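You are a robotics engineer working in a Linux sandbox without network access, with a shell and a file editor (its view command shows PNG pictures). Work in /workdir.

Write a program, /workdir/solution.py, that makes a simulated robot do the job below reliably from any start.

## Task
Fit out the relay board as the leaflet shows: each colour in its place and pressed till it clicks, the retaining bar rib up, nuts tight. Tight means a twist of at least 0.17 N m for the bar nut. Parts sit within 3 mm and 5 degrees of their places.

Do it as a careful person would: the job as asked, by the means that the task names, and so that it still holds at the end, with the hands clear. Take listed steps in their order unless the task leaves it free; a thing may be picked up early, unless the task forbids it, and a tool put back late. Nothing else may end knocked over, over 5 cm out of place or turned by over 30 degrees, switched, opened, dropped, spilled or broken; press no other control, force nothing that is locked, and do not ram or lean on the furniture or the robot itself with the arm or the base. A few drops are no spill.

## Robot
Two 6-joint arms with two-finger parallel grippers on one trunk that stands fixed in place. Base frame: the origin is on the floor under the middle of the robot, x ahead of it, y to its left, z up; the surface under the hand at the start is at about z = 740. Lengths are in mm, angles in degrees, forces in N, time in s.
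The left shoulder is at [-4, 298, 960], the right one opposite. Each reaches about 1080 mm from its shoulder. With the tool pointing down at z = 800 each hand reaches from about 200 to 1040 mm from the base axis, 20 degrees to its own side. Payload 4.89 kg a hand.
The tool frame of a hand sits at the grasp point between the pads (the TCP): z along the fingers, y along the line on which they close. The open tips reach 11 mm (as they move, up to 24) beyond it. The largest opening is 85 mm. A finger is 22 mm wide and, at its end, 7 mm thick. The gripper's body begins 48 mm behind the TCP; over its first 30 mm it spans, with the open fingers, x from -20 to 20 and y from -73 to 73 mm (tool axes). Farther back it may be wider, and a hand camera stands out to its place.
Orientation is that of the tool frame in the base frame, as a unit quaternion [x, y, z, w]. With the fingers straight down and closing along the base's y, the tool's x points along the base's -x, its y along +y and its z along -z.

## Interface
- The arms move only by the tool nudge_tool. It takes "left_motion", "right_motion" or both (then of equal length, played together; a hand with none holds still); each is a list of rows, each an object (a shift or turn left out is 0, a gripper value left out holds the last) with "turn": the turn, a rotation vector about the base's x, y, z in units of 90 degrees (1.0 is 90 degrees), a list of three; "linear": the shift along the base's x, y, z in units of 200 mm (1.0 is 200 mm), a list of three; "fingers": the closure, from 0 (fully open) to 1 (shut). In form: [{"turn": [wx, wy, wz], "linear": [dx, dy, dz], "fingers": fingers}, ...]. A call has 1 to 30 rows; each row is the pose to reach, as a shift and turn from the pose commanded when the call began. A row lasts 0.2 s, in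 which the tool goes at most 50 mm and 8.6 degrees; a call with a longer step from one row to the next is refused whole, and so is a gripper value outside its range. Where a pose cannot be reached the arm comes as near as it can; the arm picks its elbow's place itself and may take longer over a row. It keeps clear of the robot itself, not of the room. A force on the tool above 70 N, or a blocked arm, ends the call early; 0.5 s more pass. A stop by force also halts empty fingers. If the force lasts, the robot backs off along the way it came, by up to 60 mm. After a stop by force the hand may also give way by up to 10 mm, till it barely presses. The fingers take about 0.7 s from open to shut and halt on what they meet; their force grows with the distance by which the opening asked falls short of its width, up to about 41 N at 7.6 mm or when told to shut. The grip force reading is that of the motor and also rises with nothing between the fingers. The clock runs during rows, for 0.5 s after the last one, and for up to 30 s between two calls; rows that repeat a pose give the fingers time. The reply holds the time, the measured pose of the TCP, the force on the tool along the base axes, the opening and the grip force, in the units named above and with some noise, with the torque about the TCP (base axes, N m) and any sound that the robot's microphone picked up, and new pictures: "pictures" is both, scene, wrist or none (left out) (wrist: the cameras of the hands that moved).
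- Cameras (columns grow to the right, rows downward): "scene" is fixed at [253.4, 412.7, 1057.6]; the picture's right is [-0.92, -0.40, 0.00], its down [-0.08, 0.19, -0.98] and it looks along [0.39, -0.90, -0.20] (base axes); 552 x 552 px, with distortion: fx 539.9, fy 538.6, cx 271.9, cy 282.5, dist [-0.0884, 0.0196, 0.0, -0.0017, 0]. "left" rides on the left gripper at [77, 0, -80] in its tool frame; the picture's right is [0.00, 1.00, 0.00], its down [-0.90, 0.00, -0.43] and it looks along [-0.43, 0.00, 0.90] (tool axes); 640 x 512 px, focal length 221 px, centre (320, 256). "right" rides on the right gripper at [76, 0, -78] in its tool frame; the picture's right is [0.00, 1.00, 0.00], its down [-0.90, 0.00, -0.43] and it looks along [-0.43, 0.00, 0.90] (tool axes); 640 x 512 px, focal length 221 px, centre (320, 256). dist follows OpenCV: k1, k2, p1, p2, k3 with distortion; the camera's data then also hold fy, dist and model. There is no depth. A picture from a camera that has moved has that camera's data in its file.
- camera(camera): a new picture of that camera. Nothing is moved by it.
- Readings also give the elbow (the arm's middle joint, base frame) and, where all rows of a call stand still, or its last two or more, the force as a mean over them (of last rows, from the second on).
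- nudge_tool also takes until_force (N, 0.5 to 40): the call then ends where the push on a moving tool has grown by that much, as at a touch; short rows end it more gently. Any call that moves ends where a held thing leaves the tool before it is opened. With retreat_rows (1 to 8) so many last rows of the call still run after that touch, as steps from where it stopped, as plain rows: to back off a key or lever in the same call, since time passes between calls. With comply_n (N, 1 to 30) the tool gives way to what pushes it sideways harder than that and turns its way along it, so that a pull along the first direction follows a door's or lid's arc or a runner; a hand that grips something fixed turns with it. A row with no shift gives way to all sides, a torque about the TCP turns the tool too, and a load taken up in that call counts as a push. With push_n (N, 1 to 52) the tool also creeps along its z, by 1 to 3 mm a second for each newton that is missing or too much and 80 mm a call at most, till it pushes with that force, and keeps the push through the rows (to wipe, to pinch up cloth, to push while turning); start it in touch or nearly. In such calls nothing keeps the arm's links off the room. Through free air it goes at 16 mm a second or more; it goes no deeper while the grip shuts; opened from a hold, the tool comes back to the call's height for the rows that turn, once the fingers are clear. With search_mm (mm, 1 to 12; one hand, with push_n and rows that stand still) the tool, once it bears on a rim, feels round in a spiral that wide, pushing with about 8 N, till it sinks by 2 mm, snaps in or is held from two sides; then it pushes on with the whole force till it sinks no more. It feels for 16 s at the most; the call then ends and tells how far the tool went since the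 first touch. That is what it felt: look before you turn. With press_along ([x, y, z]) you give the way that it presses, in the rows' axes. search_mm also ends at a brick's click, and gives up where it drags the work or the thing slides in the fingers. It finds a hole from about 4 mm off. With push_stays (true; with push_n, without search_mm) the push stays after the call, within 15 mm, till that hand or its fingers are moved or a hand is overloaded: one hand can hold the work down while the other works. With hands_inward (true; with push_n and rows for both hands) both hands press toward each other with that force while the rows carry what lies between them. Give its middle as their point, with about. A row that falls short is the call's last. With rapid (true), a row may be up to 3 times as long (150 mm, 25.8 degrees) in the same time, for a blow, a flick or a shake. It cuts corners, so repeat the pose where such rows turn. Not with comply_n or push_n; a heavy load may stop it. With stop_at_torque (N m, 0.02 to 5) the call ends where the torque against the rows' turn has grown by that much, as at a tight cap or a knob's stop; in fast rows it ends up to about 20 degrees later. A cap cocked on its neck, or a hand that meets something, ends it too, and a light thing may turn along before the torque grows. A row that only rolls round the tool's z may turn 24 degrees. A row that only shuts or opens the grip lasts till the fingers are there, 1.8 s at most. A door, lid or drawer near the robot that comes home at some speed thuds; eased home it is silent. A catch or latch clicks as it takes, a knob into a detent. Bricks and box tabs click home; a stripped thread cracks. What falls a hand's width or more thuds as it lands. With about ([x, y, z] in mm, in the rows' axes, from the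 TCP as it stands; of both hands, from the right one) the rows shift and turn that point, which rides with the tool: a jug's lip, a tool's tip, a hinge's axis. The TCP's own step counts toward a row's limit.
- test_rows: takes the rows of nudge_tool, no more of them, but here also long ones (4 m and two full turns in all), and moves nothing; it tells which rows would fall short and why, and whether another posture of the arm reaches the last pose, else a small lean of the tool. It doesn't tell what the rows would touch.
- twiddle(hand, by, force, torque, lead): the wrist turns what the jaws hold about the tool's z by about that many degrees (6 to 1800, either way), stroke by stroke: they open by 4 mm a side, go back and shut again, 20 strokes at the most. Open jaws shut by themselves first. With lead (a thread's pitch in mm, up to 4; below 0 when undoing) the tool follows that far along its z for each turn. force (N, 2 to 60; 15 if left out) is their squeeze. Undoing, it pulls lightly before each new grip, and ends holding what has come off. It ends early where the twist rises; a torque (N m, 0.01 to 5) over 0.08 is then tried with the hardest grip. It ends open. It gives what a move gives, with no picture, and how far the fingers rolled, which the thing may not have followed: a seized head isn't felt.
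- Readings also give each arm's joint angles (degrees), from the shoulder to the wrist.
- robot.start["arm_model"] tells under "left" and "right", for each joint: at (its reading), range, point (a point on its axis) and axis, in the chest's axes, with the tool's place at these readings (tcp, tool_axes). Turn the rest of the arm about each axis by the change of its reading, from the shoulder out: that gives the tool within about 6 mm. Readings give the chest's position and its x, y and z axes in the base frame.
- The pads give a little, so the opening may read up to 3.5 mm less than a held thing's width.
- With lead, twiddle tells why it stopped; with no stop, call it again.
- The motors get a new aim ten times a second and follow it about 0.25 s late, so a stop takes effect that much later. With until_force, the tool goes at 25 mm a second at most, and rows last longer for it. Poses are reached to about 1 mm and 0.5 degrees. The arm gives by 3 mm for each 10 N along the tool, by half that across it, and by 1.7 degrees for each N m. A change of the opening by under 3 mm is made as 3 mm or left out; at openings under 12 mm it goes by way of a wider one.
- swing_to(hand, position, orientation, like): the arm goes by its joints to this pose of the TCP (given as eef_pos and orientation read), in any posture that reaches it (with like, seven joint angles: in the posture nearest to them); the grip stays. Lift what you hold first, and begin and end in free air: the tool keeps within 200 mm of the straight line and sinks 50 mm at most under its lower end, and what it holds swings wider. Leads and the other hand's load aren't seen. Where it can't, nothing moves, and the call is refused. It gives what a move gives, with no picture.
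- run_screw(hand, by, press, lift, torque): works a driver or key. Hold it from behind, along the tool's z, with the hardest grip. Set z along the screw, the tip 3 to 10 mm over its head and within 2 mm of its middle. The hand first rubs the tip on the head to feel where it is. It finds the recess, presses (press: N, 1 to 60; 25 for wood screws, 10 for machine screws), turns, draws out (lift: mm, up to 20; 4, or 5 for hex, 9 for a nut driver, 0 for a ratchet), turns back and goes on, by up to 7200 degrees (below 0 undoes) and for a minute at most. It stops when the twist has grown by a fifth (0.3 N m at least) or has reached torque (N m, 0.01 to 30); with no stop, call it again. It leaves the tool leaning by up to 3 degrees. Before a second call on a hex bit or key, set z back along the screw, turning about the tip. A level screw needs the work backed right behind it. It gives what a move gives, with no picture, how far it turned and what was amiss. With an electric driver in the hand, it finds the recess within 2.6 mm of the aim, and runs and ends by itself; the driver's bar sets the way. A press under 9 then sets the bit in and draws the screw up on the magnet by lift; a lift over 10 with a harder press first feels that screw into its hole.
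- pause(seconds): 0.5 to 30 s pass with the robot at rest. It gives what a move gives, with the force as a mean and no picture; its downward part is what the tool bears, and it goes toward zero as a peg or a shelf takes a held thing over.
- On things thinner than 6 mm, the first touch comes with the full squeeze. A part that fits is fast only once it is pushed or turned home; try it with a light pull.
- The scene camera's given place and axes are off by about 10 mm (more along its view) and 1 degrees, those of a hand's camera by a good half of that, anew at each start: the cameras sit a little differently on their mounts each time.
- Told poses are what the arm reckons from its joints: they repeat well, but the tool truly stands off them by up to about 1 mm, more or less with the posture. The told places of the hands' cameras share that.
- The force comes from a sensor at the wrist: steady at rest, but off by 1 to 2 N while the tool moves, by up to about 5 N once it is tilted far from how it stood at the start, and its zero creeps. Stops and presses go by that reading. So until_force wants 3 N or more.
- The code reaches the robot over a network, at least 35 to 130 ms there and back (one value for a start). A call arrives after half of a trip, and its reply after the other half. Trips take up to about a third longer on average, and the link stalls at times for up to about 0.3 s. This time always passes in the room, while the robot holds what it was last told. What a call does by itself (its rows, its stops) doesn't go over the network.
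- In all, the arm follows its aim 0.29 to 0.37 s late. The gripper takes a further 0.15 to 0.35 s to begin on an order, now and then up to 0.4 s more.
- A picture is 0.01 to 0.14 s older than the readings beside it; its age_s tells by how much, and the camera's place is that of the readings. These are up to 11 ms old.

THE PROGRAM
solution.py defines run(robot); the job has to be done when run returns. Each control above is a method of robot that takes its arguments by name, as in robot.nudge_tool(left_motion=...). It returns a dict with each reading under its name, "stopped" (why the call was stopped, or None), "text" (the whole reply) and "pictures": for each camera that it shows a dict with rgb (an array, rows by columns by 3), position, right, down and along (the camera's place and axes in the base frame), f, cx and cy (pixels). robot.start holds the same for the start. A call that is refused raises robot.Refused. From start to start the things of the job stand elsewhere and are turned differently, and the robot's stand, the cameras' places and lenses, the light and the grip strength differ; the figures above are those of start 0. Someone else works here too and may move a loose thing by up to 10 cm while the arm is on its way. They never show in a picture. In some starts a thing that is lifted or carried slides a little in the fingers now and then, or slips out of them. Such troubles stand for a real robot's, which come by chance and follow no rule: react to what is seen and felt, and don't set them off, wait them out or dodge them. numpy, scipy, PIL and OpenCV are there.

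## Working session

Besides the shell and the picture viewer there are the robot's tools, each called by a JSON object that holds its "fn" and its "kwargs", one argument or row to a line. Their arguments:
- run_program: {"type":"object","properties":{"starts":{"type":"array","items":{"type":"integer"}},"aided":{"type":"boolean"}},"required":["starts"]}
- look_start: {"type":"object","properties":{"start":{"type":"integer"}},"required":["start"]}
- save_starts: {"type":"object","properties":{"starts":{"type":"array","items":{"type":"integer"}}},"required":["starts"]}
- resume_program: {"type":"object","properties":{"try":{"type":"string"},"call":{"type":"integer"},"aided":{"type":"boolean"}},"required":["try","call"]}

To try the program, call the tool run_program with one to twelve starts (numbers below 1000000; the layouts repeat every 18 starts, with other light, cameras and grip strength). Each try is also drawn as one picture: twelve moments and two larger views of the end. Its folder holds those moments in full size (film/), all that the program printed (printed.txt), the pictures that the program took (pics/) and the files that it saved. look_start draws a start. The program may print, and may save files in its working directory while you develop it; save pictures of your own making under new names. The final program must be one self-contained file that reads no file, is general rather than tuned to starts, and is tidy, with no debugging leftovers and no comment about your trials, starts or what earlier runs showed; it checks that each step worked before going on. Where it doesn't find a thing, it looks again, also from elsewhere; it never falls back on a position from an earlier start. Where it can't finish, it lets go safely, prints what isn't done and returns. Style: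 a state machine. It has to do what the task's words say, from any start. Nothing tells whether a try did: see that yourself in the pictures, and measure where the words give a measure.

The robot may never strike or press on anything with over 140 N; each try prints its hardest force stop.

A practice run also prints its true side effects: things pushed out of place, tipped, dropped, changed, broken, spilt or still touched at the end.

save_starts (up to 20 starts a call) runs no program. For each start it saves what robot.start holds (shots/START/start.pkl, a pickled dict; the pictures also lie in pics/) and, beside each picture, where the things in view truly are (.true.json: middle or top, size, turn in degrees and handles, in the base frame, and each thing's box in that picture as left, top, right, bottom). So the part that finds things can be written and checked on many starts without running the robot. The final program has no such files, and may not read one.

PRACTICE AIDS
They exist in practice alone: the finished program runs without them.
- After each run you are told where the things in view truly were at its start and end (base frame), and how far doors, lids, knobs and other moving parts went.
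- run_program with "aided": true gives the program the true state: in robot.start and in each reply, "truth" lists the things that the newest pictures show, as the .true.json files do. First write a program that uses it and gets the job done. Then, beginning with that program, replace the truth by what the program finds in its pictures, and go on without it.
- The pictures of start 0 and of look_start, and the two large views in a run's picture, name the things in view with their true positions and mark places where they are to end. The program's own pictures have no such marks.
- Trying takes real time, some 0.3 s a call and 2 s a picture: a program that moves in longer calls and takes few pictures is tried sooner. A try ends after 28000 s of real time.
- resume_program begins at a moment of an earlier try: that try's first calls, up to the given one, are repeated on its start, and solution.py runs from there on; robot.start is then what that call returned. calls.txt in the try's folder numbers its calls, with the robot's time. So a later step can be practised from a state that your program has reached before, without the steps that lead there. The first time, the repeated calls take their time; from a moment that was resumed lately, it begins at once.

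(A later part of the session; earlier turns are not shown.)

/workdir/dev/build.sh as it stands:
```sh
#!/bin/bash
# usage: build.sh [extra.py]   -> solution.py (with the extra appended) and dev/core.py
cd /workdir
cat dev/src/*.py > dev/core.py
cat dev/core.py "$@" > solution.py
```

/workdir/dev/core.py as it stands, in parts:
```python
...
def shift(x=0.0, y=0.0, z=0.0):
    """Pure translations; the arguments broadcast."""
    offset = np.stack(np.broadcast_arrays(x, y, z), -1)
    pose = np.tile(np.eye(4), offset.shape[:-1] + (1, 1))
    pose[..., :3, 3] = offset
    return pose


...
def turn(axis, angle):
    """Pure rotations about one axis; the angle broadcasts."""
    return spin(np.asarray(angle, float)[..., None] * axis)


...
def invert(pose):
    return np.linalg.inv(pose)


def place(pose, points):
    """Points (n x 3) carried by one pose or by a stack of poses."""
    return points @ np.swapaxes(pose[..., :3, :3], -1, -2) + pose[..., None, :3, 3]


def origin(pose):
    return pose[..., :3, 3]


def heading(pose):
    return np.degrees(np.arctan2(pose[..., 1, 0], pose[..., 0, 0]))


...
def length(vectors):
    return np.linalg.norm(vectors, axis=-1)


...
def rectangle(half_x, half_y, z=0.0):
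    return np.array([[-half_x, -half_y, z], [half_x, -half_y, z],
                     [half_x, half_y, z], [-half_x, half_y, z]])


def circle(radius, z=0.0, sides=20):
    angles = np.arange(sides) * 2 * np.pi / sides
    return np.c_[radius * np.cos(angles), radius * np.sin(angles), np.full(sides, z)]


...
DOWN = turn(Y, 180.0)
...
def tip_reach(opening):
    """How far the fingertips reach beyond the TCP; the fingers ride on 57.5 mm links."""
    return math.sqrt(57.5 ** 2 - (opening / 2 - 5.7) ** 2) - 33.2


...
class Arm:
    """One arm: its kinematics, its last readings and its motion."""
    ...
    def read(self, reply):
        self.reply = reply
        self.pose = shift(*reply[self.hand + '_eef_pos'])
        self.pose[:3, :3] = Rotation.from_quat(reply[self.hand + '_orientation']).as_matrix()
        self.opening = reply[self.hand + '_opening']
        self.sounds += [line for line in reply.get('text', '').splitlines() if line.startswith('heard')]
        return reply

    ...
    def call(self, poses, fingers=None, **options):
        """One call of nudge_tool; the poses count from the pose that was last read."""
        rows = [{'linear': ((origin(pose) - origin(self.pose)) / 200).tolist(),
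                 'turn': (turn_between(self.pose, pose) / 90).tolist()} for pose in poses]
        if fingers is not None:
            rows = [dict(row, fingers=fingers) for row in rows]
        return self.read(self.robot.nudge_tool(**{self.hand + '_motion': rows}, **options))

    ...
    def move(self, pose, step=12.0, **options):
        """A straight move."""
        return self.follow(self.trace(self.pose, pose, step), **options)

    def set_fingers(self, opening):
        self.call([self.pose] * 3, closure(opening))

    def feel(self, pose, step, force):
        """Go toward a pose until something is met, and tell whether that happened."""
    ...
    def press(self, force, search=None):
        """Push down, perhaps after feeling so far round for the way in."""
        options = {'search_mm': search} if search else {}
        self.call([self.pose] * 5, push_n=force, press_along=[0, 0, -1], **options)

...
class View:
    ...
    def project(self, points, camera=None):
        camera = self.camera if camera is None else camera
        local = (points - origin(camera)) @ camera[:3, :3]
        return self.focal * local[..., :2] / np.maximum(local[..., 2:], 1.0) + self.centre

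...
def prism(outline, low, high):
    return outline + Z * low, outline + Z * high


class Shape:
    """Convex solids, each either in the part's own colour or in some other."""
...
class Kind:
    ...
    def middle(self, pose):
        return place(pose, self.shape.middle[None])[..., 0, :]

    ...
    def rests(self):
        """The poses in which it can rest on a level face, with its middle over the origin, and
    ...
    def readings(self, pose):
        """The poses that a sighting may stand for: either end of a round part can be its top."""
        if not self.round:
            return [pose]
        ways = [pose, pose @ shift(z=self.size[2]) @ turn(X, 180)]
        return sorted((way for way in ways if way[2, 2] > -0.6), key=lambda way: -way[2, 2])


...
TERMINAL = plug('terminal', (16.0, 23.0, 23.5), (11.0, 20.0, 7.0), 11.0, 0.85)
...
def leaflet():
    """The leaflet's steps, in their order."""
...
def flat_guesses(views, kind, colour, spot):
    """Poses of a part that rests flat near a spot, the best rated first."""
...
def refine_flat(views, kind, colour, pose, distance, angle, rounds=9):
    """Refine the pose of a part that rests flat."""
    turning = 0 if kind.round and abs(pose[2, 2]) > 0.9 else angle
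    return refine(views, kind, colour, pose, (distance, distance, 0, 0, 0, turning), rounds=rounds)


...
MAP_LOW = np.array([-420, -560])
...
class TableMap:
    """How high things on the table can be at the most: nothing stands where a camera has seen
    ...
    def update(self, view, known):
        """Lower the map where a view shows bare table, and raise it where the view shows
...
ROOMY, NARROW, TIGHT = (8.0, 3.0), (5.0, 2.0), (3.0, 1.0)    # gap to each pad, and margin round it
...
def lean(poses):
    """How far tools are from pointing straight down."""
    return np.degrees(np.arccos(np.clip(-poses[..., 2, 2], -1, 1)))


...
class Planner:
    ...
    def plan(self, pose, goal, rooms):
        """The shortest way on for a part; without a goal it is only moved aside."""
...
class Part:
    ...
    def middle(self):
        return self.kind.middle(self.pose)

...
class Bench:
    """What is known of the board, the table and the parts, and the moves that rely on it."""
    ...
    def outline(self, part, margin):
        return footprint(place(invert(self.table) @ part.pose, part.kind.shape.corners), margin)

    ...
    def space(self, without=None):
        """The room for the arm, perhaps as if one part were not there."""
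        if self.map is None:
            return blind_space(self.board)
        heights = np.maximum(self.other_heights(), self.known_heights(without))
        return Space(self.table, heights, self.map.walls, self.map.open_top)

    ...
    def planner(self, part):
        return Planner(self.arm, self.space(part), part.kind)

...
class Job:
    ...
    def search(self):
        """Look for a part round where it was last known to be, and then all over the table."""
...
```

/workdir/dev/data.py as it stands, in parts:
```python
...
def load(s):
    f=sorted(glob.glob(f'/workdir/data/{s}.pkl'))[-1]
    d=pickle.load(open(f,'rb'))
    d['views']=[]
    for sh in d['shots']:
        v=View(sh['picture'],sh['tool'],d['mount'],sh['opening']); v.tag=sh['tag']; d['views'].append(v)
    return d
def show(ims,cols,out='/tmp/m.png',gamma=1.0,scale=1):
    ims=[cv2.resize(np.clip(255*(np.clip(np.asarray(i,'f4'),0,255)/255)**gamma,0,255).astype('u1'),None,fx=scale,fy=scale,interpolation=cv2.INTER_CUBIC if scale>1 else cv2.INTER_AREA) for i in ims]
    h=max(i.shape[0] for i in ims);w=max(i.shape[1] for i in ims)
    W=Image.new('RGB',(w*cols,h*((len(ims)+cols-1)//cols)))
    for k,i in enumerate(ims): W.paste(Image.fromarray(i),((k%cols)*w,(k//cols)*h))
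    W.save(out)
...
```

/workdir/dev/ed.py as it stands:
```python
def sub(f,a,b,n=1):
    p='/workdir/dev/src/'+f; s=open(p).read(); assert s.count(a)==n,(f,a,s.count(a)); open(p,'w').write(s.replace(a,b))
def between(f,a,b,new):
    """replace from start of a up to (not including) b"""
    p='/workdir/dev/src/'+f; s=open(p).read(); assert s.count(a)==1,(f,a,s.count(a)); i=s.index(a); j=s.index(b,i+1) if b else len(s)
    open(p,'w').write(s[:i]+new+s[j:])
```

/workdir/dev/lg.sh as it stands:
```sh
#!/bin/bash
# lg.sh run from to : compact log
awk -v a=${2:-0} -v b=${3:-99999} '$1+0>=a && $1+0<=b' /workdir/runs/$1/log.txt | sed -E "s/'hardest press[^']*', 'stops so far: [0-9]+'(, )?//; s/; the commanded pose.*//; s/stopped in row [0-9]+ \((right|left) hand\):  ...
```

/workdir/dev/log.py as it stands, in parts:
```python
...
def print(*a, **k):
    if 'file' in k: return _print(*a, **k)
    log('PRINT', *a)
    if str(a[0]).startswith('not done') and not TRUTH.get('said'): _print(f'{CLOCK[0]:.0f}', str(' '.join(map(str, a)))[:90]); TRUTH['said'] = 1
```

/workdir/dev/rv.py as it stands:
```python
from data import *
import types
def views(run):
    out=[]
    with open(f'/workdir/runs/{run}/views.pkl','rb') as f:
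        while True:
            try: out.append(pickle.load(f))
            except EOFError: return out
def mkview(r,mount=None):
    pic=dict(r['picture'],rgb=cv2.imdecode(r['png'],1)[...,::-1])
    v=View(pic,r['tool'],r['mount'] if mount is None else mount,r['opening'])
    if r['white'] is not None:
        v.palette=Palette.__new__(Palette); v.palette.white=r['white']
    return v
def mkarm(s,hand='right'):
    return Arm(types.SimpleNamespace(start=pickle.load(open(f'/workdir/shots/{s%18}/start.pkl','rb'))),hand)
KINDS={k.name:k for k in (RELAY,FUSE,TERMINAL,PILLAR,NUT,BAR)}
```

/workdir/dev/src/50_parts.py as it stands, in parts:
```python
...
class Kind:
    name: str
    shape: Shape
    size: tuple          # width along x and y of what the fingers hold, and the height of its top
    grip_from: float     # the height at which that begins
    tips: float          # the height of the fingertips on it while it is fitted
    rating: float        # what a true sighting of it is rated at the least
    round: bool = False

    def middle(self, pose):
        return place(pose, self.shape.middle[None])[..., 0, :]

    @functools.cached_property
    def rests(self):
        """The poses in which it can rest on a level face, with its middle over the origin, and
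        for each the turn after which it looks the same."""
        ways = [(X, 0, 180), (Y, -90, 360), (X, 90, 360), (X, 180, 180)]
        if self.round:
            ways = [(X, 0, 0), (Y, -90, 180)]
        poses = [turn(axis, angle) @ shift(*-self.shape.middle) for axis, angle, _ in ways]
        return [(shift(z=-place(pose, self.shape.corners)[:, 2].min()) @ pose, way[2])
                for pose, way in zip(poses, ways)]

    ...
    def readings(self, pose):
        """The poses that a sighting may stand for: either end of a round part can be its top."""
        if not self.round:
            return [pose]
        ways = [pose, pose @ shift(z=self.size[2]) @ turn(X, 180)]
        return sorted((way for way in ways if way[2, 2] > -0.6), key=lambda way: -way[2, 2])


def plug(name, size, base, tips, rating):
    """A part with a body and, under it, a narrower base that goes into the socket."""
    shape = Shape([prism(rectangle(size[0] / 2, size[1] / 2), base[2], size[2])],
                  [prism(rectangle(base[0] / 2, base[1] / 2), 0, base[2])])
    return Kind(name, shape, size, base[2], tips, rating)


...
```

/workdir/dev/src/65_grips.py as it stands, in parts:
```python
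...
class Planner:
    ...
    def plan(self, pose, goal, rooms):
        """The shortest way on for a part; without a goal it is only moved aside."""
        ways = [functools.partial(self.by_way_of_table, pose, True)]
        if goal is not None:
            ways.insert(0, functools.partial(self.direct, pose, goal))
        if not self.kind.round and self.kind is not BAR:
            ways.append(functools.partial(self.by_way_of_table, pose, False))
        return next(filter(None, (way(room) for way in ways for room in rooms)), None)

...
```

{"fn": "resume_program", "kwargs": {
  "try": "017_start123",
  "call": 104,
  "aided": true
}}

```text
start 123: the program crashed; ended at 362 s after 10 calls; force stops 0; side effects: none; picture: runs/020_start123/film.png
truly, at the start (base frame, mm): retaining bar middle [604.0, -390.0, 761.0], turned 90.0 degrees; pillar middle [572.0, -700.0, 762.0], turned 45.0 degrees; pillar middle [658.0, -529.0, 762.0], turned 8.0 degrees; orange relay middle [680.0, -201.0, 750.0], turned 77.0 degrees; blue relay middle [594.0, -119.0, 750.0], turned -131.0 degrees; blue relay middle [711.0, -124.0, 750.0], turned -132.0 degrees; orange relay middle [522.0, -240.0, 750.0], turned -59.0 degrees; red fuse plug middle [463.0, -218.0, 746.0], turned 3.0 degrees; yellow fuse plug middle [533.0, -98.0, 746.0], turned 101.0 degrees; brown fuse plug middle [462.0, -123.0, 746.0], turned 129.0 degrees; green terminal block middle [743.0, -344.0, 748.0], turned 53.0 degrees; green terminal block middle [528.0, -580.0, 748.0], turned -175.0 degrees; grey terminal block middle [499.0, -495.0, 748.0], turned 75.0 degrees; green terminal block middle [436.0, -661.0, 748.0], turned -56.0 degrees; bar nut middle [499.0, -325.0,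 748.0], turned -160.0 degrees; bar nut middle [731.0, -493.0, 748.0], turned -92.0 degrees
truly, at the end (base frame, mm): retaining bar middle [610.0, -640.0, 747.0], turned 0.0 degrees; pillar middle [572.0, -700.0, 762.0], turned 45.0 degrees; pillar middle [658.0, -529.0, 762.0], turned 8.0 degrees; orange relay middle [651.0, -41.0, 750.0], turned 90.0 degrees; blue relay middle [594.0, -119.0, 750.0], turned -131.0 degrees; blue relay middle [711.0, -124.0, 750.0], turned -132.0 degrees; orange relay middle [672.0, -288.0, 774.0], turned 91.0 degrees; red fuse plug middle [463.0, -218.0, 746.0], turned 3.0 degrees; yellow fuse plug middle [533.0, -98.0, 746.0], turned 101.0 degrees; brown fuse plug middle [462.0, -123.0, 746.0], turned 129.0 degrees; green terminal block middle [749.0, -350.0, 748.0], turned 40.0 degrees; green terminal block middle [528.0, -580.0, 748.0], turned -175.0 degrees; grey terminal block middle [499.0, -495.0, 748.0], turned 75.0 degrees; green terminal block middle [436.0, -661.0, 748.0], turned -56.0 degrees; bar nut middle [499.0, -325.0, 748.0], turned -160.0 degrees; bar nut middle [731.0, -493.0, 748.0], turned -92.0 degrees
before [([670.0, -288.0, 775.0], 5, [754.0, 797.0])] []
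touch [ 0.8 -0.1  1.9]
pressed [3.  0.1 0.4] [3.1, -0.4, 15.3]
15 [([672.0, -288.0, 775.0], 1, [754.0, 795.0])] []
touch [-0.2 -0.2  0.5]
pressed [ 0.3 -0.1  0.3] [-6.2, 0.1, 30.6]
Traceback (most recent call last):
  File "solution.py", line 2094, in run
    arm.press(f); print('pressed', origin(arm.pose) - origin(top), arm.reply['right_contact_force']); say(f)
                                                                                                      ~~~^^^
  File "solution.py", line 2089, in say
    arm.move(shift(z=25) @ top, 6, look=True)
    ~~~~~~~~^^^^^^^^^^^^^^^^^^^^^^^^^^^^^^^^^
  File "solution.py", line 304, in move
    return self.follow(self.trace(self.pose, pose, step), **options)
           ~~~~~~~~~~~^^^^^^^^^^^^^^^^^^^^^^^^^^^^^^^^^^^^^^^^^^^^^^
  File "solution.py", line 299, in follow
    raise Trouble('a move fell short')
<run_path>.Trouble: a move fell short
```

```bash
cd /workdir; cat > /tmp/x1.py <<'EOF'

import pickle, types
np.set_printoptions(precision=1, suppress=True, linewidth=170)
def mk(robot, hand='right'):
    arm = Arm(types.SimpleNamespace(start=pickle.load(open('/workdir/shots/15/start.pkl', 'rb'))), hand)
    arm.robot = robot; arm.read(robot.pause(seconds=0.5)); return arm
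def run(robot):
    arm = mk(robot)
    yaw = heading(arm.pose @ invert(DOWN))
    top = shift(671.0, -288.0, 754.3 + 40.5 + tip_reach(0)) @ turn(Z, round(yaw / 90) * 90) @ DOWN
    def say(tag):
        print(tag, origin(arm.pose) - origin(top), arm.reply['right_contact_force'], [l[:150] for l in arm.reply['text'].split('\n') if l and not l.startswith(('left', 'right', 'chest', 'clock', 'pictures', 'truth','hardest','stops'))])
    arm.move(shift(z=25) @ top, 6); arm.set_fingers(0)
    for f in (30,):
        arm.feel(shift(z=-4) @ top, 1, 4); say('touch')
        arm.press(f); say('pressed')
        arm.read(robot.pause(seconds=1)); say('pause')
        arm.call([arm.pose] * 2); say('still')
        arm.call([shift(z=k * 5) @ arm.pose for k in range(1, 6)]); say('up25')
        arm.feel(shift(z=-4) @ top, 1, 4); say('touch')
        arm.press(f); say('pressed')
        arm.press(1); say('press 1')
        arm.call([shift(z=k * 5) @ arm.pose for k in range(1, 6)]); say('up25')
        arm.feel(shift(z=-4) @ top, 1, 4); say('touch')
        arm.call([shift(z=-k * 1) @ arm.pose for k in range(1, 25)], until_force=25); say('until 25')
        arm.call([shift(z=k * 5) @ arm.pose for k in range(1, 6)]); say('up25')
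EOF
dev/build.sh /tmp/x1.py
```

```text
(no output)
```

{"fn": "resume_program", "kwargs": {
  "try": "017_start123",
  "call": 104
}}

```text
start 123: the program ran to its end; ended at 373 s after 15 calls; force stops 0; side effects: none; picture: runs/021_start123/film.png
truly, at the start (base frame, mm): retaining bar middle [604.0, -390.0, 761.0], turned 90.0 degrees; pillar middle [572.0, -700.0, 762.0], turned 45.0 degrees; pillar middle [658.0, -529.0, 762.0], turned 8.0 degrees; orange relay middle [680.0, -201.0, 750.0], turned 77.0 degrees; blue relay middle [594.0, -119.0, 750.0], turned -131.0 degrees; blue relay middle [711.0, -124.0, 750.0], turned -132.0 degrees; orange relay middle [522.0, -240.0, 750.0], turned -59.0 degrees; red fuse plug middle [463.0, -218.0, 746.0], turned 3.0 degrees; yellow fuse plug middle [533.0, -98.0, 746.0], turned 101.0 degrees; brown fuse plug middle [462.0, -123.0, 746.0], turned 129.0 degrees; green terminal block middle [743.0, -344.0, 748.0], turned 53.0 degrees; green terminal block middle [528.0, -580.0, 748.0], turned -175.0 degrees; grey terminal block middle [499.0, -495.0, 748.0], turned 75.0 degrees; green terminal block middle [436.0, -661.0, 748.0], turned -56.0 degrees; bar nut middle [499.0, -325.0, 748.0], turned -160.0 degrees; bar nut middle [731.0, -493.0, 748.0], turned -92.0 degrees
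truly, at the end (base frame, mm): retaining bar middle [610.0, -640.0, 747.0], turned 0.0 degrees; pillar middle [572.0, -700.0, 762.0], turned 45.0 degrees; pillar middle [658.0, -529.0, 762.0], turned 8.0 degrees; orange relay middle [651.0, -41.0, 750.0], turned 90.0 degrees; blue relay middle [594.0, -119.0, 750.0], turned -131.0 degrees; blue relay middle [711.0, -124.0, 750.0], turned -132.0 degrees; orange relay middle [672.0, -288.0, 774.0], turned 91.0 degrees; red fuse plug middle [463.0, -218.0, 746.0], turned 3.0 degrees; yellow fuse plug middle [533.0, -98.0, 746.0], turned 101.0 degrees; brown fuse plug middle [462.0, -123.0, 746.0], turned 129.0 degrees; green terminal block middle [749.0, -350.0, 748.0], turned 40.0 degrees; green terminal block middle [528.0, -580.0, 748.0], turned -175.0 degrees; grey terminal block middle [499.0, -495.0, 748.0], turned 75.0 degrees; green terminal block middle [436.0, -661.0, 748.0], turned -56.0 degrees; bar nut middle [499.0, -325.0, 748.0], turned -160.0 degrees; bar nut middle [731.0, -493.0, 748.0], turned -92.0 degrees
touch [0.1 0.1 1.7] [-0.3, -0.2, 0.1] ["stopped in row 27 (right hand): the force on the tool changed by as much as was asked; the commanded pose now lies on the row's line, as far along as "]
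pressed [3.4 0.1 0.1] [0.1, -0.2, 28.7] []
pause [3.4 0.1 0.1] [-0.1, -0.3, 28.9] []
still [3.4 0.1 0.1] [0.2, -0.3, 28.8] []
up25 [-0.3 -0.1 10.5] [-0.2, -0.3, -0.6] []
touch [ 0.1 -0.4  0.6] [0.0, 0.0, 0.3] ["stopped in row 14 (right hand): the force on the tool changed by as much as was asked; the commanded pose now lies on the row's line, as far along as "]
pressed [ 0.6 -0.3  0.3] [-8.5, -0.9, 31.3] []
press 1 [ 0.3 -0.4  0.6] [0.0, 0.0, 0.1] []
up25 [-0.2 -0.5 25. ] [-0.1, -0.5, -0.4] []
touch [0.8 0.3 0.6] [0.2, -0.2, 0.1] ["stopped in row 27 (right hand): the force on the tool changed by as much as was asked; the commanded pose now lies on the row's line, as far along as "]
until 25 [1.2 0.4 0.5] [0.5, -0.5, 2.9] ["stopped in row 13 (right hand): the force on the tool changed by as much as was asked; the commanded pose now lies on the row's line, as far along as "]
up25 [ 0.3  0.6 24.3] [-0.1, -0.5, -0.9] []
```

```bash
cd /workdir; dev/lg.sh 017_start125 1300 1560; cat > dev/t11.py <<'EOF'
import re,glob,collections,numpy as np
D=collections.defaultdict(list)
for f in sorted(glob.glob('/workdir/runs/017*/log.txt')):
    col=None
    for l in open(f,errors='ignore'):
        m=re.search(r'(choose|make_room) (\w+ \w+) at',l)
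        if m: col=m[2]
        m=re.search(r'refine approach (\w+) v\d+ ([\d.-]+) shift \[([^]]*)\]',l)
        if m: D[col].append((float(m[2]),np.linalg.norm([float(x) for x in m[3].split()])))
for k,v in D.items():
    v=np.array(v); print(k,len(v),np.percentile(v[:,0],[0,5,25,50,75,100]).round(2),np.percentile(v[:,1],[50,90,97,100]).round(1))
EOF
python3 dev/t11.py
```

```text
 1301.4 refine carry terminal v117 1.20 shift [-1.3 0 1.9] turn [0 0.7 0] err [-0.4 0.2 -1.1]
 1309.3  [600.5 -125.1 766.3] op 22.8 F [-0.2, -2.3, -0.4] ["TOUCH
 1313.2 choose grey terminal at [-100 180 12] up 1.0 w23 gap8 lean 0>0 FINAL #366
 1317.0 refine approach terminal v118 1.00 shift [0.3 0 0] turn [0 0 0.8] err [0.3 0.2 0.4]
 1330.1 DROP grey terminal at [-47.6 -26.1 97.6]
 1347.7 find_stray grey terminal v119 0.94 at [-108.2 -30.3 14.4] z-row [0.87, -0.06, -0.5] err [1.9 -4.1 3.1]
 1366.3 fit_flat grey terminal v122 0.92 at [-108.9 -29.2 8] z-row [1.0, 0.0, 0.0] err [1.3 -3 -3.3]
 1366.3 fit_freely grey terminal v122 0.91 at [-109 -31.3 14.8] z-row [0.82, 0.12, -0.56] err [1.1 -5.1 3.5]
 1366.3 study flat True #380
 1366.3 choose grey terminal at [-109 -29 8] up 0.0 w23 gap8 lean 25>65 to [-100 180] up 1 #380
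 1373.3 refine approach terminal v125 0.82 shift [0.2 -5.2 0] turn [0 0 -2.4] err [1.5 -8.2 -3.3]
 1392.3 refine carry terminal v126 0.95 shift [6.3 -0 -4.5] turn [-0 -0.2 0] err [0.2 -1.9 -1]
 1403.1  [575.8 -110.6 760.5] op 23.2 F [-1.4, 1.1, 2.0] ["TOUCH
 1407.0 choose grey terminal at [-100 180 12] up 1.0 w23 gap8 lean 0>0 FINAL #391
 1411.0 refine approach terminal v127 0.88 shift [0.2 3.2 0] turn [0 0 0.1] err [0.3 0.4 4.4]
 1426.5 refine carry terminal v128 1.01 shift [1.9 0 9] turn [0 -5.5 -0] err [-2.2 -0.3 -5.1]
 1433.4  [633.3 -336.7 795.5] op 23.2 F [-0.5, -0.3, 0.6] ["TOUCH
 1441.6  [625.5 -330.6 795] op 22.8 F [-1.2, -3.5, 8.9] ['went: [-7.9, 6.1, -0.5]']
 1448.8  [633.3 -336.6 795.1] op 22.8 F [-0.3, -0.2, 0.5] ["TOUCH
 1462.3  [622.5 -331.8 794.4] op 22.8 F [-0.5, -3.7, 8.6] ['went: [-10.9, 4.8, -0.8]']
 1463.6 fit RAISED Trouble('the grey terminal in X3 did not go home') call 405
 1467.8 put_aside grey terminal at [-47 -25 74] up 1.0 w23 gap8 lean 1>0 to [-0 -200] up 1 #407
 1471.3 refine carry terminal v129 0.89 shift [2.8 0 6.5] turn [0 -6.3 0] err [-2.1 0.6 -2.7]
 1480.4  [680.8 -510.6 773.7] op 22.8 F [0.0, -0.2, 1.1] ["TOUCH
 1484.3 choose grey terminal at [-0 -200 12] up 1.0 w23 gap8 lean 0>0 FINAL #412
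 1486.3 refine approach terminal v130 0.89 shift [-2.5 0.5 0] turn [0 0 3.8] err [-2.3 0.7 4.4]
 1499.7 refine carry terminal v131 0.81 shift [2.3 0 2.8] turn [-0 -15.5 -0] err [-6 0.6 1.2]
 1506.3  [633.1 -337.2 795.9] op 23.2 F [-0.3, -0.5, 0.6] ["TOUCH
 1523.8  [636 -337.3 794.6] op 22.8 F [-1.2, 2.1, 7.3] ['went: [3.0, -0.1, -1.4]']
 1531.0  [633.2 -336.6 794.6] op 22.8 F [-0.6, -0.2, 0.0] ["TOUCH
 1548.5  [628.8 -334.3 793.1] op 22.8 F [-1.9, -2.9, 7.7] ['went: [-4.5, 2.4, -1.4]']
 1550.1 fit RAISED Trouble('the grey terminal in X3 did not go home') call 426
 1554.2 put_aside grey terminal at [-47 -26 74] up 1.0 w23 gap8 lean 0>0 to [-0 -200] up 1 #428
 1559.7 refine carry terminal v132 0.68 shift [2.5 -0 -1.2] turn [0 -6.4 0] err [-6.2 2 2.4]
metal bar 11 [0.9  1.02 1.2  1.24 1.25 1.3 ] [0.2 0.4 0.7 0.8]
orange relay 48 [1.01 1.09 1.25 1.31 1.32 1.44] [0.7 1.1 1.4 2. ]
blue relay 57 [0.09 0.76 1.26 1.31 1.34 1.4 ] [0.6 1.5 1.8 2.8]
red fuse 23 [0.17 1.2  1.28 1.32 1.38 1.39] [0.7 1.4 4.3 9.5]
yellow fuse 25 [0.14 1.15 1.25 1.32 1.34 1.4 ] [ 0.6  1.2  4.2 10.9]
brown fuse 16 [1.02 1.04 1.19 1.2  1.22 1.33] [0.8 1.1 1.2 1.3]
green terminal 73 [1.01 1.04 1.14 1.18 1.21 1.31] [0.6 1.4 1.8 8.9]
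grey terminal 29 [0.82 0.85 0.93 1.   1.06 1.3 ] [0.8 2.7 3.8 5.2]
white pillar 22 [1.12 1.12 1.19 1.24 1.28 1.32] [0.4 1.3 1.4 1.6]
black nut 25 [0.83 0.87 1.05 1.1  1.11 1.17] [1.8 3.3 4.1 4.3]
```

```bash
cd /workdir; cat > dev/t10.py <<'EOF'
from rv import *
R=views('017_start125')
ims=[]
for n in (116,118,122,123,124,125,127,128):
    r=R[n]; v=mkview(r); t=[t for t in r['truth'] if t['name'].startswith('grey term')][0]; print(n,t)
    c=v.project(np.array([t['centre']]))[0]; lo=np.round(c).astype(int)-40
    ims.append(cv2.resize(np.pad(v.rgb,((400,400),(400,400),(0,0)))[lo[1]+400:lo[1]+480,lo[0]+400:lo[0]+480],None,fx=4,fy=4,interpolation=cv2.INTER_CUBIC))
show(ims,4,gamma=.8)
EOF
dev/py dev/t10.py
```

```text
116 {'name': 'grey terminal block', 'centre': [580.0, -131.0, 748.0], 'size': [23.0, 16.0, 24.0], 'yaw': -74.0, 'tilt': 90, 'foot_top_z': [740.0, 756.0]}
118 {'name': 'grey terminal block', 'centre': [581.0, -131.0, 752.0], 'size': [23.0, 16.0, 24.0], 'yaw': -75.0, 'tilt': 0, 'foot_top_z': [740.0, 764.0]}
122 {'name': 'grey terminal block', 'centre': [571.0, -337.0, 752.0], 'size': [23.0, 16.0, 24.0], 'yaw': 13.0, 'tilt': 180, 'foot_top_z': [740.0, 764.0]}
123 {'name': 'grey terminal block', 'centre': [571.0, -337.0, 752.0], 'size': [23.0, 16.0, 24.0], 'yaw': 13.0, 'tilt': 180, 'foot_top_z': [740.0, 764.0]}
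124 {'name': 'grey terminal block', 'centre': [571.0, -337.0, 752.0], 'size': [23.0, 16.0, 24.0], 'yaw': 13.0, 'tilt': 180, 'foot_top_z': [740.0, 764.0]}
125 {'name': 'grey terminal block', 'centre': [571.0, -337.0, 752.0], 'size': [23.0, 16.0, 24.0], 'yaw': 13.0, 'tilt': 180, 'foot_top_z': [740.0, 764.0]}
127 {'name': 'grey terminal block', 'centre': [581.0, -128.0, 748.0], 'size': [23.0, 16.0, 24.0], 'yaw': -166.0, 'tilt': 90, 'foot_top_z': [740.0, 756.0]}
128 {'name': 'grey terminal block', 'centre': [634.0, -336.0, 811.0], 'size': [23.0, 16.0, 24.0], 'yaw': 90.0, 'tilt': 90, 'foot_top_z': [802.0, 819.0]}
```

View /tmp/m.png

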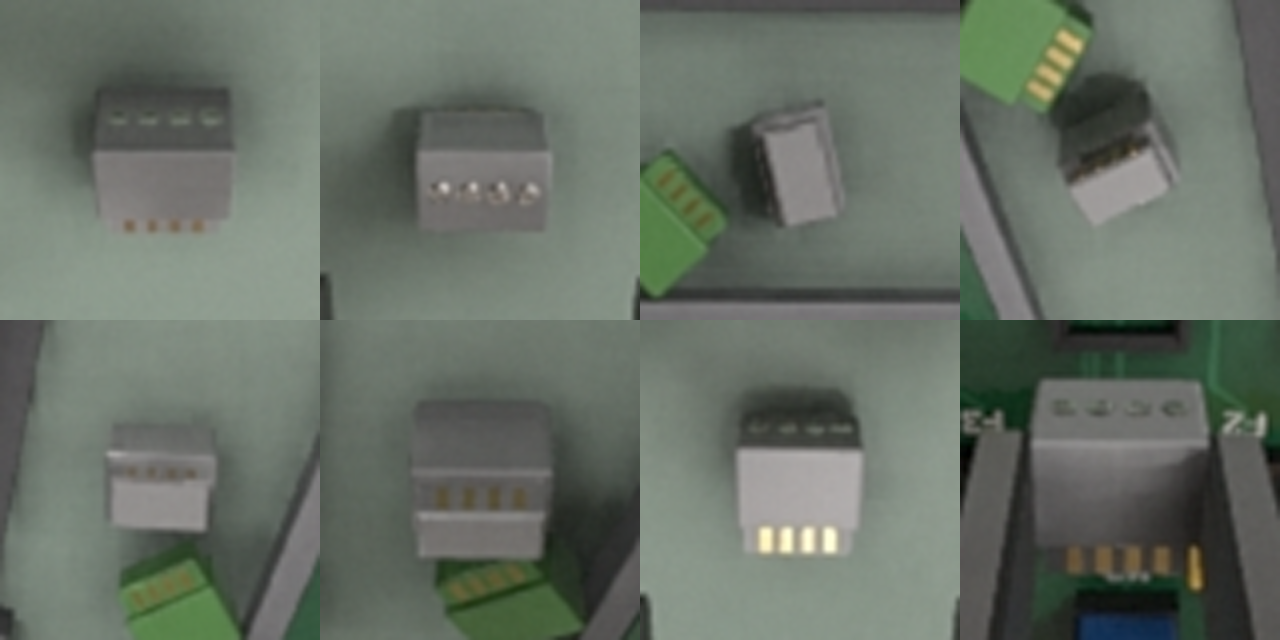

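```bash
cd /workdir; cat > dev/t12.py <<'EOF'
from rv import *
cases=[]
for run in sorted(glob.glob('/workdir/runs/017*')):
    try: R=views(run.split('/')[-1])
    except Exception: continue
    k=0
    while k<len(R):
        r=R[k]
        if r['part'] and r['part'][0]=='terminal' and r['state'] in('study','approach') and r['truth']:
            group=R[k:k+3] if r['state']=='study' else [r]
            mid=TERMINAL.middle(r['part'][2]); ts=[t for t in r['truth'] if t['name'].startswith(r['part'][1]+' term')]
            if ts:
                t=min(ts,key=lambda t:length(mid-t['centre']))
                if abs(t['foot_top_z'][0]-740)<1 and t['tilt'] in(0,90,180) and length(mid-t['centre'])<15 and (r['state']=='study' or r['part'][1]=='grey' or k%4==0): cases.append((run[-3:],[{a:b for a,b in g.items() if a!='truth'} for g in group],t))
            k+=len(group)
        else: k+=1
pickle.dump(cases,open('/workdir/data/terms.pkl','wb')); print(len(cases))
EOF
dev/py dev/t12.py; cat > dev/t13.py <<'EOF'
from rv import *
cases=pickle.load(open('/workdir/data/terms.pkl','rb'))
def term(base=(11,20,7),contacts=True,screws=True):
    own=[prism(rectangle(8,11.5),base[2],23.5),prism(rectangle(base[0]/2,base[1]/2),0,base[2])]
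    other=[prism(rectangle(base[0]/2+.05,7.5),1,6)]*contacts+[prism(rectangle(1.7,9.5),23,23.55)]*screws
    return Kind('terminal',Shape(own,other),(16,23,23.5),7,11,.85)
kinds={'old':TERMINAL,'own':term(contacts=False,screws=False),'c':term(screws=False),'cs':term()}
which=sys.argv[1:]
for run,group,t in cases:
    vs=[mkview(r) for r in group]; col=group[0]['part'][1]; lev=origin(group[0]['board'])[2]-14
    out=[]
    for name in which:
        kind=kinds[name]; right=wrong=0
        for g in flat_guesses(vs,kind,col,np.r_[t['centre'][:2],lev])[:12]:
            p,rt=refine_flat(vs,kind,col,g,1.5,6,5)
            tilt=np.degrees(np.arccos(np.clip(p[2,2],-1,1))); h=np.ptp(place(p,kind.shape.corners)[:,2])
            ok=abs(tilt-t['tilt'])<10 and abs(h-np.ptp(t['foot_top_z']))<2.5 and length((kind.middle(p)-t['centre'])[:2])<3
            if ok: right=max(right,rt)
            else: wrong=max(wrong,rt)
        out.append(f'{name} {right:.2f} {right-wrong:+.2f}')
    print(run,group[0]['n'],col[:4],len(vs),t['tilt'],'|',' | '.join(out),flush=True)
EOF
(dev/py dev/t13.py old own > /tmp/a.txt & dev/py dev/t13.py c cs > /tmp/b.txt; wait); paste /tmp/a.txt <(cut -d'|' -f2- /tmp/b.txt)
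```

```text
60
109 108 gree 1 0 | old 1.19 +0.11 | own 1.19 +0.05	 c 1.19 +0.13 | cs 1.23 +0.17
109 119 gree 3 90 | old 1.16 +0.08 | own 1.20 +0.13	 c 1.22 +0.15 | cs 1.21 +0.29
109 124 gree 1 90 | old 1.27 +0.28 | own 1.21 +0.19	 c 1.26 +0.28 | cs 1.27 +0.29
109 129 grey 1 90 | old 0.91 +0.17 | own 0.85 +0.16	 c 0.89 +0.16 | cs 0.90 +0.18
109 131 grey 1 0 | old 1.00 -0.03 | own 1.00 +0.07	 c 1.00 +0.12 | cs 0.97 +0.09
109 136 gree 1 90 | old 1.25 +0.31 | own 1.18 +0.19	 c 1.23 +0.26 | cs 1.24 +0.28
111 140 gree 1 0 | old 1.19 +0.19 | own 1.19 +0.11	 c 1.19 +0.18 | cs 1.24 +0.23
111 144 gree 3 90 | old 1.18 +0.29 | own 1.10 +0.15	 c 1.18 +0.28 | cs 1.17 +0.27
111 152 grey 1 90 | old 1.19 +0.13 | own 1.16 +0.14	 c 1.23 +0.19 | cs 1.23 +0.19
111 154 grey 1 90 | old 1.13 +0.26 | own 1.08 +0.14	 c 1.11 +0.25 | cs 1.04 +0.19
111 156 grey 1 0 | old 1.07 +0.13 | own 1.07 +0.03	 c 1.05 +0.08 | cs 1.04 +0.07
111 167 gree 3 90 | old 1.14 +0.16 | own 1.08 +0.10	 c 1.16 +0.21 | cs 1.15 +0.19
111 172 gree 1 0 | old 1.14 +0.17 | own 1.14 +0.09	 c 1.13 +0.16 | cs 1.21 +0.24
113 111 gree 3 90 | old 1.17 +0.26 | own 1.07 +0.16	 c 1.19 +0.27 | cs 1.18 +0.28
113 116 gree 1 0 | old 1.15 +0.08 | own 1.15 -0.01	 c 1.15 +0.07 | cs 1.18 +0.10
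113 126 grey 1 90 | old 1.17 +0.11 | own 1.13 +0.10	 c 1.18 +0.16 | cs 1.18 +0.16
113 128 grey 1 90 | old 1.05 +0.23 | own 1.00 +0.14	 c 1.02 +0.23 | cs 0.96 +0.17
113 130 grey 1 0 | old 1.06 -0.00 | own 1.06 +0.07	 c 1.07 +0.13 | cs 1.04 +0.10
113 134 grey 3 90 | old 1.04 +0.05 | own 1.07 +0.09	 c 1.09 +0.11 | cs 1.09 +0.22
113 137 grey 1 90 | old 0.94 +0.02 | own 0.96 +0.04	 c 0.96 +0.05 | cs 0.92 +0.10
113 139 grey 1 0 | old 1.11 +0.09 | own 1.11 +0.05	 c 1.10 +0.10 | cs 1.05 +0.05
113 144 gree 1 90 | old 1.23 +0.27 | own 1.19 +0.14	 c 1.21 +0.22 | cs 1.24 +0.25
113 150 gree 3 90 | old 1.15 +0.19 | own 1.08 +0.12	 c 1.17 +0.22 | cs 1.17 +0.21
113 156 gree 1 90 | old 1.02 +0.10 | own 0.95 +0.04	 c 1.03 +0.11 | cs 1.03 +0.12
113 160 gree 1 0 | old 1.14 +0.08 | own 1.14 +0.01	 c 1.14 +0.10 | cs 1.18 +0.14
117 56 gree 1 0 | old 1.03 +0.14 | own 1.03 +0.08	 c 1.03 +0.12 | cs 1.13 +0.22
117 64 grey 1 90 | old 0.86 +0.04 | own 0.83 +0.08	 c 0.84 +0.08 | cs 0.86 +0.10
117 66 grey 1 0 | old 0.96 +0.09 | own 0.96 +0.02	 c 0.95 +0.07 | cs 0.90 +0.02
117 77 gree 3 0 | old 1.02 +0.17 | own 1.01 +0.13	 c 1.01 +0.14 | cs 1.07 +0.21
117 80 gree 1 0 | old 1.09 +0.16 | own 1.09 +0.05	 c 1.09 +0.10 | cs 1.12 +0.13
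123 248 gree 1 90 | old 1.21 +0.19 | own 1.14 +0.19	 c 1.24 +0.28 | cs 1.24 +0.28
123 252 gree 1 90 | old 1.24 +0.22 | own 1.18 +0.12	 c 1.22 +0.21 | cs 1.23 +0.22
123 258 gree 3 90 | old 1.21 +0.27 | own 1.14 +0.19	 c 1.22 +0.28 | cs 1.21 +0.34
123 268 gree 1 0 | old 1.19 +0.20 | own 1.19 +0.14	 c 1.19 +0.16 | cs 1.27 +0.24
123 271 grey 1 90 | old 1.30 +0.12 | own 1.21 +0.03	 c 1.28 +0.10 | cs 1.28 +0.24
123 273 grey 1 0 | old 1.01 +0.12 | own 1.01 +0.13	 c 1.02 +0.16 | cs 0.98 +0.12
123 276 gree 1 90 | old 1.26 +0.25 | own 1.21 +0.17	 c 1.24 +0.23 | cs 1.28 +0.27
124 84 gree 1 90 | old 1.17 +0.16 | own 1.11 +0.13	 c 1.20 +0.26 | cs 1.20 +0.23
124 88 gree 1 0 | old 1.14 +0.15 | own 1.14 +0.10	 c 1.13 +0.16 | cs 1.24 +0.27
124 92 gree 3 90 | old 1.15 +0.26 | own 1.06 +0.16	 c 1.14 +0.26 | cs 1.15 +0.28
124 100 gree 1 90 | old 1.21 +0.21 | own 1.17 +0.17	 c 1.20 +0.23 | cs 1.23 +0.26
124 105 grey 1 90 | old 1.09 +0.12 | own 1.09 +0.07	 c 1.15 +0.12 | cs 1.15 +0.27
124 107 grey 1 90 | old 0.99 +0.20 | own 0.93 +0.13	 c 0.96 +0.20 | cs 0.92 +0.17
124 109 grey 1 0 | old 0.87 +0.06 | own 0.87 +0.06	 c 0.86 +0.10 | cs 0.84 +0.08
124 125 gree 3 0 | old 1.14 +0.22 | own 1.14 +0.17	 c 1.14 +0.19 | cs 1.19 +0.25
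124 128 gree 1 0 | old 1.18 +0.20 | own 1.18 +0.13	 c 1.18 +0.19 | cs 1.23 +0.23
125 94 gree 3 90 | old 1.09 +0.13 | own 1.02 +0.08	 c 1.12 +0.18 | cs 1.11 +0.17
125 104 gree 1 0 | old 1.12 +0.12 | own 1.12 +0.07	 c 1.12 +0.14 | cs 1.19 +0.22
125 114 grey 1 90 | old 0.96 +0.06 | own 0.88 +0.05	 c 0.94 +0.07 | cs 0.94 +0.08
125 116 grey 1 90 | old 0.86 +0.13 | own 0.83 +0.12	 c 0.87 +0.14 | cs 0.85 +0.12
125 118 grey 1 0 | old 1.00 +0.11 | own 1.00 +0.03	 c 0.99 +0.08 | cs 0.95 +0.04
125 122 grey 3 180 | old 0.85 -0.07 | own 1.01 +0.15	 c 1.04 +0.16 | cs 1.05 +0.19
125 125 grey 1 180 | old 0.90 +0.06 | own 0.92 +0.06	 c 0.98 +0.12 | cs 0.98 +0.20
125 127 grey 1 90 | old 1.08 +0.07 | own 1.01 +0.05	 c 1.10 +0.18 | cs 1.08 +0.14
125 130 grey 1 90 | old 1.21 +0.17 | own 1.15 +0.11	 c 1.21 +0.18 | cs 1.11 +0.21
125 133 grey 1 90 | old 1.19 +0.18 | own 1.13 +0.12	 c 1.19 +0.20 | cs 1.12 +0.24
125 136 grey 1 90 | old 1.17 +0.19 | own 1.11 +0.13	 c 1.18 +0.21 | cs 1.08 +0.20
125 139 grey 1 90 | old 1.19 +0.18 | own 1.12 +0.11	 c 1.19 +0.19 | cs 1.10 +0.20
125 142 grey 1 90 | old 1.18 +0.18 | own 1.11 +0.11	 c 1.20 +0.22 | cs 1.10 +0.21
125 145 grey 1 90 | old 1.20 +0.20 | own 1.14 +0.14	 c 1.20 +0.22 | cs 1.11 +0.23
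```

```bash
cd /workdir; cat > /tmp/e.py <<'EOF'
import sys; sys.path.insert(0,'/workdir/dev')
from ed import *
sub('50_parts.py',"    round: bool = False\n","    round: bool = False\n    reversible: bool = False\n")
sub('50_parts.py',"""            ways = [(X, 0, 0), (Y, -90, 180)]
""","""            ways = [(X, 0, 0), (Y, -90, 180)] if self.reversible else [(X, 0, 0), ways[1], (X, 180, 0)]
""")
sub('50_parts.py','''"""The poses that a sighting may stand for: either end of a round part can be its top."""
        if not self.round:''','''"""The poses that a sighting may stand for: either end of a reversible part is a top."""
        if not self.reversible:''')
between('50_parts.py',"def plug(name","SLAB = ",'''def block(width, depth, low, high):
    return prism(rectangle(width / 2, depth / 2), low, high)


def hole(diameter, depth, x=0.0):
    return prism(circle(diameter / 2, sides=8) + X * x, -0.05, depth + 0.05)


PLATE_THICKNESS = 5.0
RELAY = Kind('relay', Shape([block(21, 28, 7, 40.5)], [block(17, 23.5, 0, 7)]),
             size=(21.0, 28.0, 40.5), grip_from=7.0, tips=19.0, rating=1.08)
FUSE = Kind('fuse', Shape([block(13, 25, 7, 26.5)], [block(9.5, 20, 0, 7)]),
            size=(13.0, 25.0, 26.5), grip_from=7.0, tips=12.0, rating=1.0)
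TERMINAL = Kind('terminal', Shape([block(16, 23, 7, 23.5), block(11, 20, 0, 7)],
                                  [block(11.1, 15, 1, 6), block(3.4, 19, 23, 23.55)]),
                size=(16.0, 23.0, 23.5), grip_from=7.0, tips=11.0, rating=0.85)
PILLAR = Kind('pillar', Shape([prism(circle(8), 0, 45)], [hole(6.6, 45)]),
              size=(16.0, 16.0, 45.0), grip_from=0.0, tips=24.0, rating=0.95, round=True, reversible=True)
NUT = Kind('nut', Shape([prism(circle(12.2), 5, 16), prism(circle(8), 0, 5)], [hole(5.4, 16)]),
           size=(24.4, 24.4, 16.0), grip_from=5.0, tips=3.0, rating=0.8, round=True)
BAR = Kind('bar', Shape([block(240, 24, 0, PLATE_THICKNESS), block(140, 14, PLATE_THICKNESS, 14)],
                        [hole(8, PLATE_THICKNESS, x) for x in (-108, 108)]),
           size=(140.0, 14.0, 14.0), grip_from=PLATE_THICKNESS, tips=6.5, rating=0.85)
''')
sub('65_grips.py',"if not self.kind.round and self.kind is not BAR:","if self.kind not in (PILLAR, BAR):")
EOF
python3 /tmp/e.py; dev/build.sh; cat > dev/stuck.py <<'EOF'
from rv import *
def stuck(run):
    s=int(run.split('start')[1]); d=pickle.load(open(f'/workdir/runs/{run}/stuck.pkl','rb'))
    arm=mkarm(s,d['hand']); arm.mount=d['mount']; arm.pose=d['pose']
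    b=Bench(arm,d['board']); b.map=TableMap.__new__(TableMap); vars(b.map).update(d['map']); b.clutter=d['clutter']
    for k,c,p,flat,fitted,me in d['parts']:
        b.parts.append(Part(KINDS[k],c,p,flat,fitted))
        if me: part=b.parts[-1]
    return arm,b,part
def picture(b,part,r=150):
    H=b.space().heights; im=cv2.applyColorMap(np.clip(H*3,0,255).astype('u1'),cv2.COLORMAP_JET)[...,::-1].copy()
    im[b.outline(part,1)&~b.outline(part,0)]=255
    c=(place(invert(b.table),part.middle[None])[0][:2]-MAP_LOW).astype(int)
    return np.pad(im,((r,r),(r,r),(0,0)))[c[0]:c[0]+2*r,c[1]:c[1]+2*r][::-1,::-1]
if __name__=='__main__':
    ims=[]
    for run in sys.argv[1:]:
        arm,b,part=stuck(run); L=invert(b.table)@part.pose
        print(run,part,part.flat,origin(L),L[:3,:3].round(2).tolist(),'reach',length((part.middle-arm.shoulder)[:2]))
        ims.append(picture(b,part))
    show(ims,3,scale=2)
EOF
dev/py dev/stuck.py 017_start109 017_start113; dev/lg.sh 017_start113 0 99999 | tail -22 | cut -c1-130;  dev/lg.sh 017_start109 0 99999 | tail -12 | cut -c1-130
```

```text
017_start109 metal bar False [   4.85 -119.44   49.17] [[0.88, 0.21, -0.43], [0.43, 0.07, 0.9], [0.22, -0.97, -0.03]] reach 574.4305622413063
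017_start113 white pillar True [  26.95 -213.05    8.  ] [[0.0, -0.99, -0.15], [0.0, 0.15, -0.99], [1.0, 0.0, 0.0]] reach 803.5211447746934
 1999.9 make_room RAISED Trouble('there is no way to take the white pillar') call 556
 2017.1 find_stray white pillar v191 1.27 at [23.4 -235.3 8.4] z-row [1.0, 0.0, -0.01] err [-0.6 0.6 0.8]
 2031.2 fit_flat white pillar v194 1.30 at [23.6 -235.3 8] z-row [1.0, 0.0, 0.0] err [-0.3 0.6 0.4]
 2031.2 fit_freely white pillar v194 1.30 at [23.6 -235.2 8.2] z-row [1.0, 0.0, -0.0] err [-0.4 0.7 0.6]
 2031.2 study flat True #563
 2031.2 make_room RAISED Trouble('there is no way to take the white pillar') call 563
 2048.9 find_stray white pillar v197 1.28 at [23.4 -235.3 8.3] z-row [1.0, 0.0, 0.0] err [-0.6 0.6 0.7]
 2063.1 fit_flat white pillar v200 1.29 at [23.7 -235.1 8] z-row [1.0, 0.0, 0.0] err [-0.3 0.7 0.4]
 2063.1 fit_freely white pillar v200 1.30 at [23.6 -235.1 8.5] z-row [1.0, 0.0, -0.0] err [-0.4 0.8 0.9]
 2063.1 study flat True #570
 2063.1 make_room RAISED Trouble('there is no way to take the white pillar') call 570
 2081.9 find_stray white pillar v203 1.28 at [23.5 -235.4 8.7] z-row [1.0, -0.0, -0.0] err [-0.5 0.5 1.1]
 2096.6 fit_flat white pillar v206 1.29 at [23.5 -235.2 8] z-row [1.0, 0.0, 0.0] err [-0.5 0.6 0.4]
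 2096.6 fit_freely white pillar v206 1.29 at [23.5 -235.2 8.2] z-row [1.0, 0.0, -0.0] err [-0.5 0.7 0.6]
 2096.6 study flat True #577
 2096.6 make_room RAISED Trouble('there is no way to take the white pillar') call 577
 2114.1 find_stray white pillar v209 1.28 at [23.4 -235.5 8.3] z-row [1.0, 0.0, -0.0] err [-0.6 0.3 0.7]
 2128.0 fit_flat white pillar v212 1.30 at [23.7 -235.3 8] z-row [1.0, 0.0, 0.0] err [-0.3 0.6 0.4]
 2128.0 fit_freely white pillar v212 1.30 at [23.6 -235.2 8.3] z-row [1.0, 0.0, -0.01] err [-0.4 0.6 0.7]
 2128.0 study flat True #584
 2128.0 make_room RAISED Trouble('there is no way to take the white pillar') call 584
 2136.1 withdraw [840.1 -307.8 997.7] op 85.1 #585
 1947.0 fit_bar metal bar v189 1.00 at [1.6 -110.3 45.1] z-row [0.27, -0.92, 0.27] 
 1947.0 study flat False #545
 1947.0 make_room RAISED Trouble('there is no way to take the metal bar') call 545
 1965.5 find_bar metal bar v192 0.90 at [0.1 -111.1 44.7] z-row [0.26, -0.93, 0.26] 
 1988.9 fit_bar metal bar v195 1.02 at [1.7 -110.3 44.9] z-row [0.27, -0.93, 0.27] 
 1988.9 study flat False #552
 1988.9 make_room RAISED Trouble('there is no way to take the metal bar') call 552
 2008.5 find_bar metal bar v198 0.80 at [14.7 -107.6 54.6] z-row [0.17, -0.98, -0.12] 
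 2044.3 fit_bar metal bar v201 0.89 at [1.8 -113.1 49] z-row [0.22, -0.97, -0.03] 
 2044.3 study flat False #559
 2044.3 make_room RAISED Trouble('there is no way to take the metal bar') call 559
 2050.8 withdraw [638.1 -360.2 1003.7] op 84.8 #560
```

View /tmp/m.png

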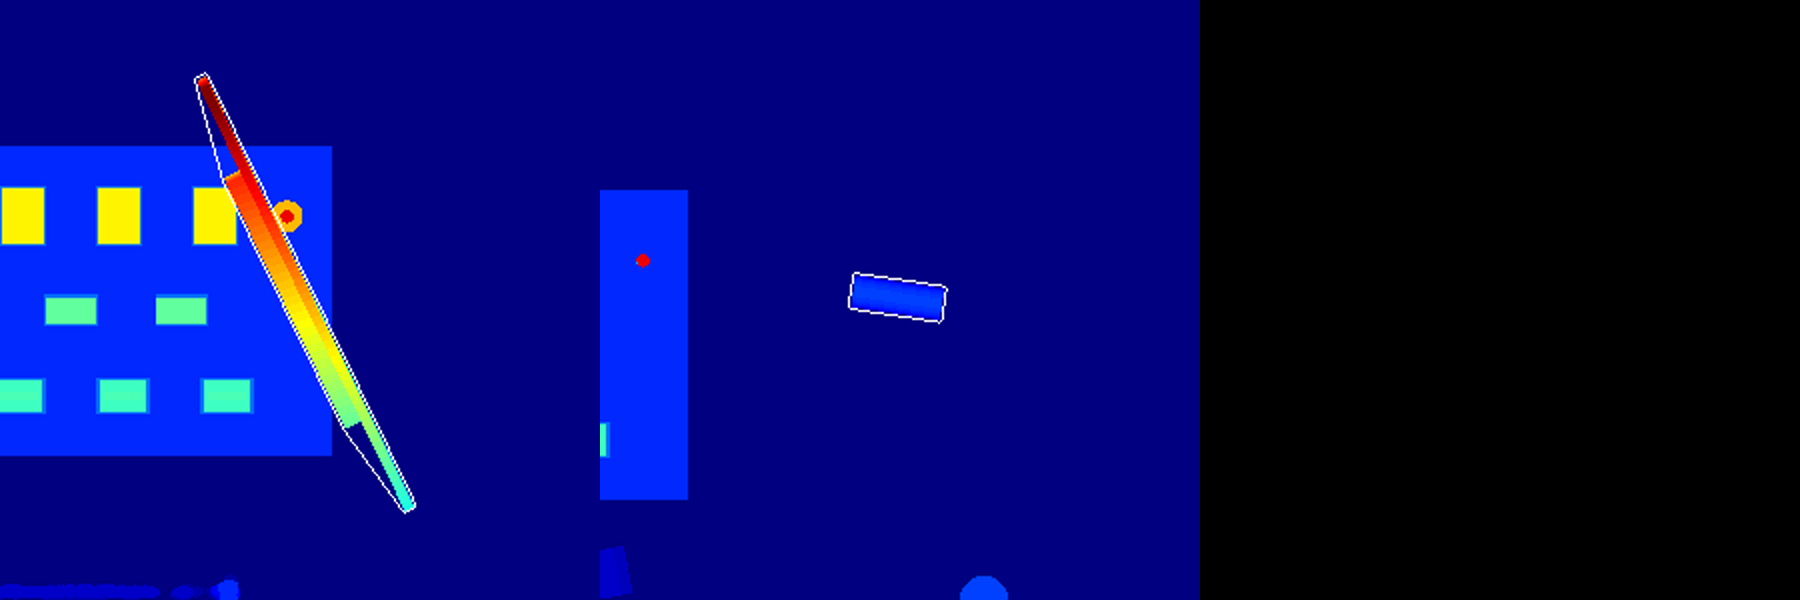

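```bash
cd /workdir; cat > dev/t14.py <<'EOF'
from stuck import *
arm,b,part=stuck('017_start113')
P=b.planner(part)
sp=P.spot
def spot(*a):
    r=sp(*a); print('spot',lean(a[3]),lean(PILLAR.rests[0][0]@a[1]),r is not None); return r
P.spot=spot
import core
ad=core.admitted
def adm(c,f,limit=1):
    r=ad(c,f,limit); print('adm',len(c),np.isfinite(c).sum(),r); return r
core.admitted=adm
for pose in PILLAR.readings(part.pose):
    print(P.plan(pose,b.board@leaflet()[12].place,(ROOMY,)))
EOF
dev/py dev/t14.py
```

```text
adm 24 0 []
adm 54 54 []
None
adm 24 0 []
adm 54 54 []
None
```

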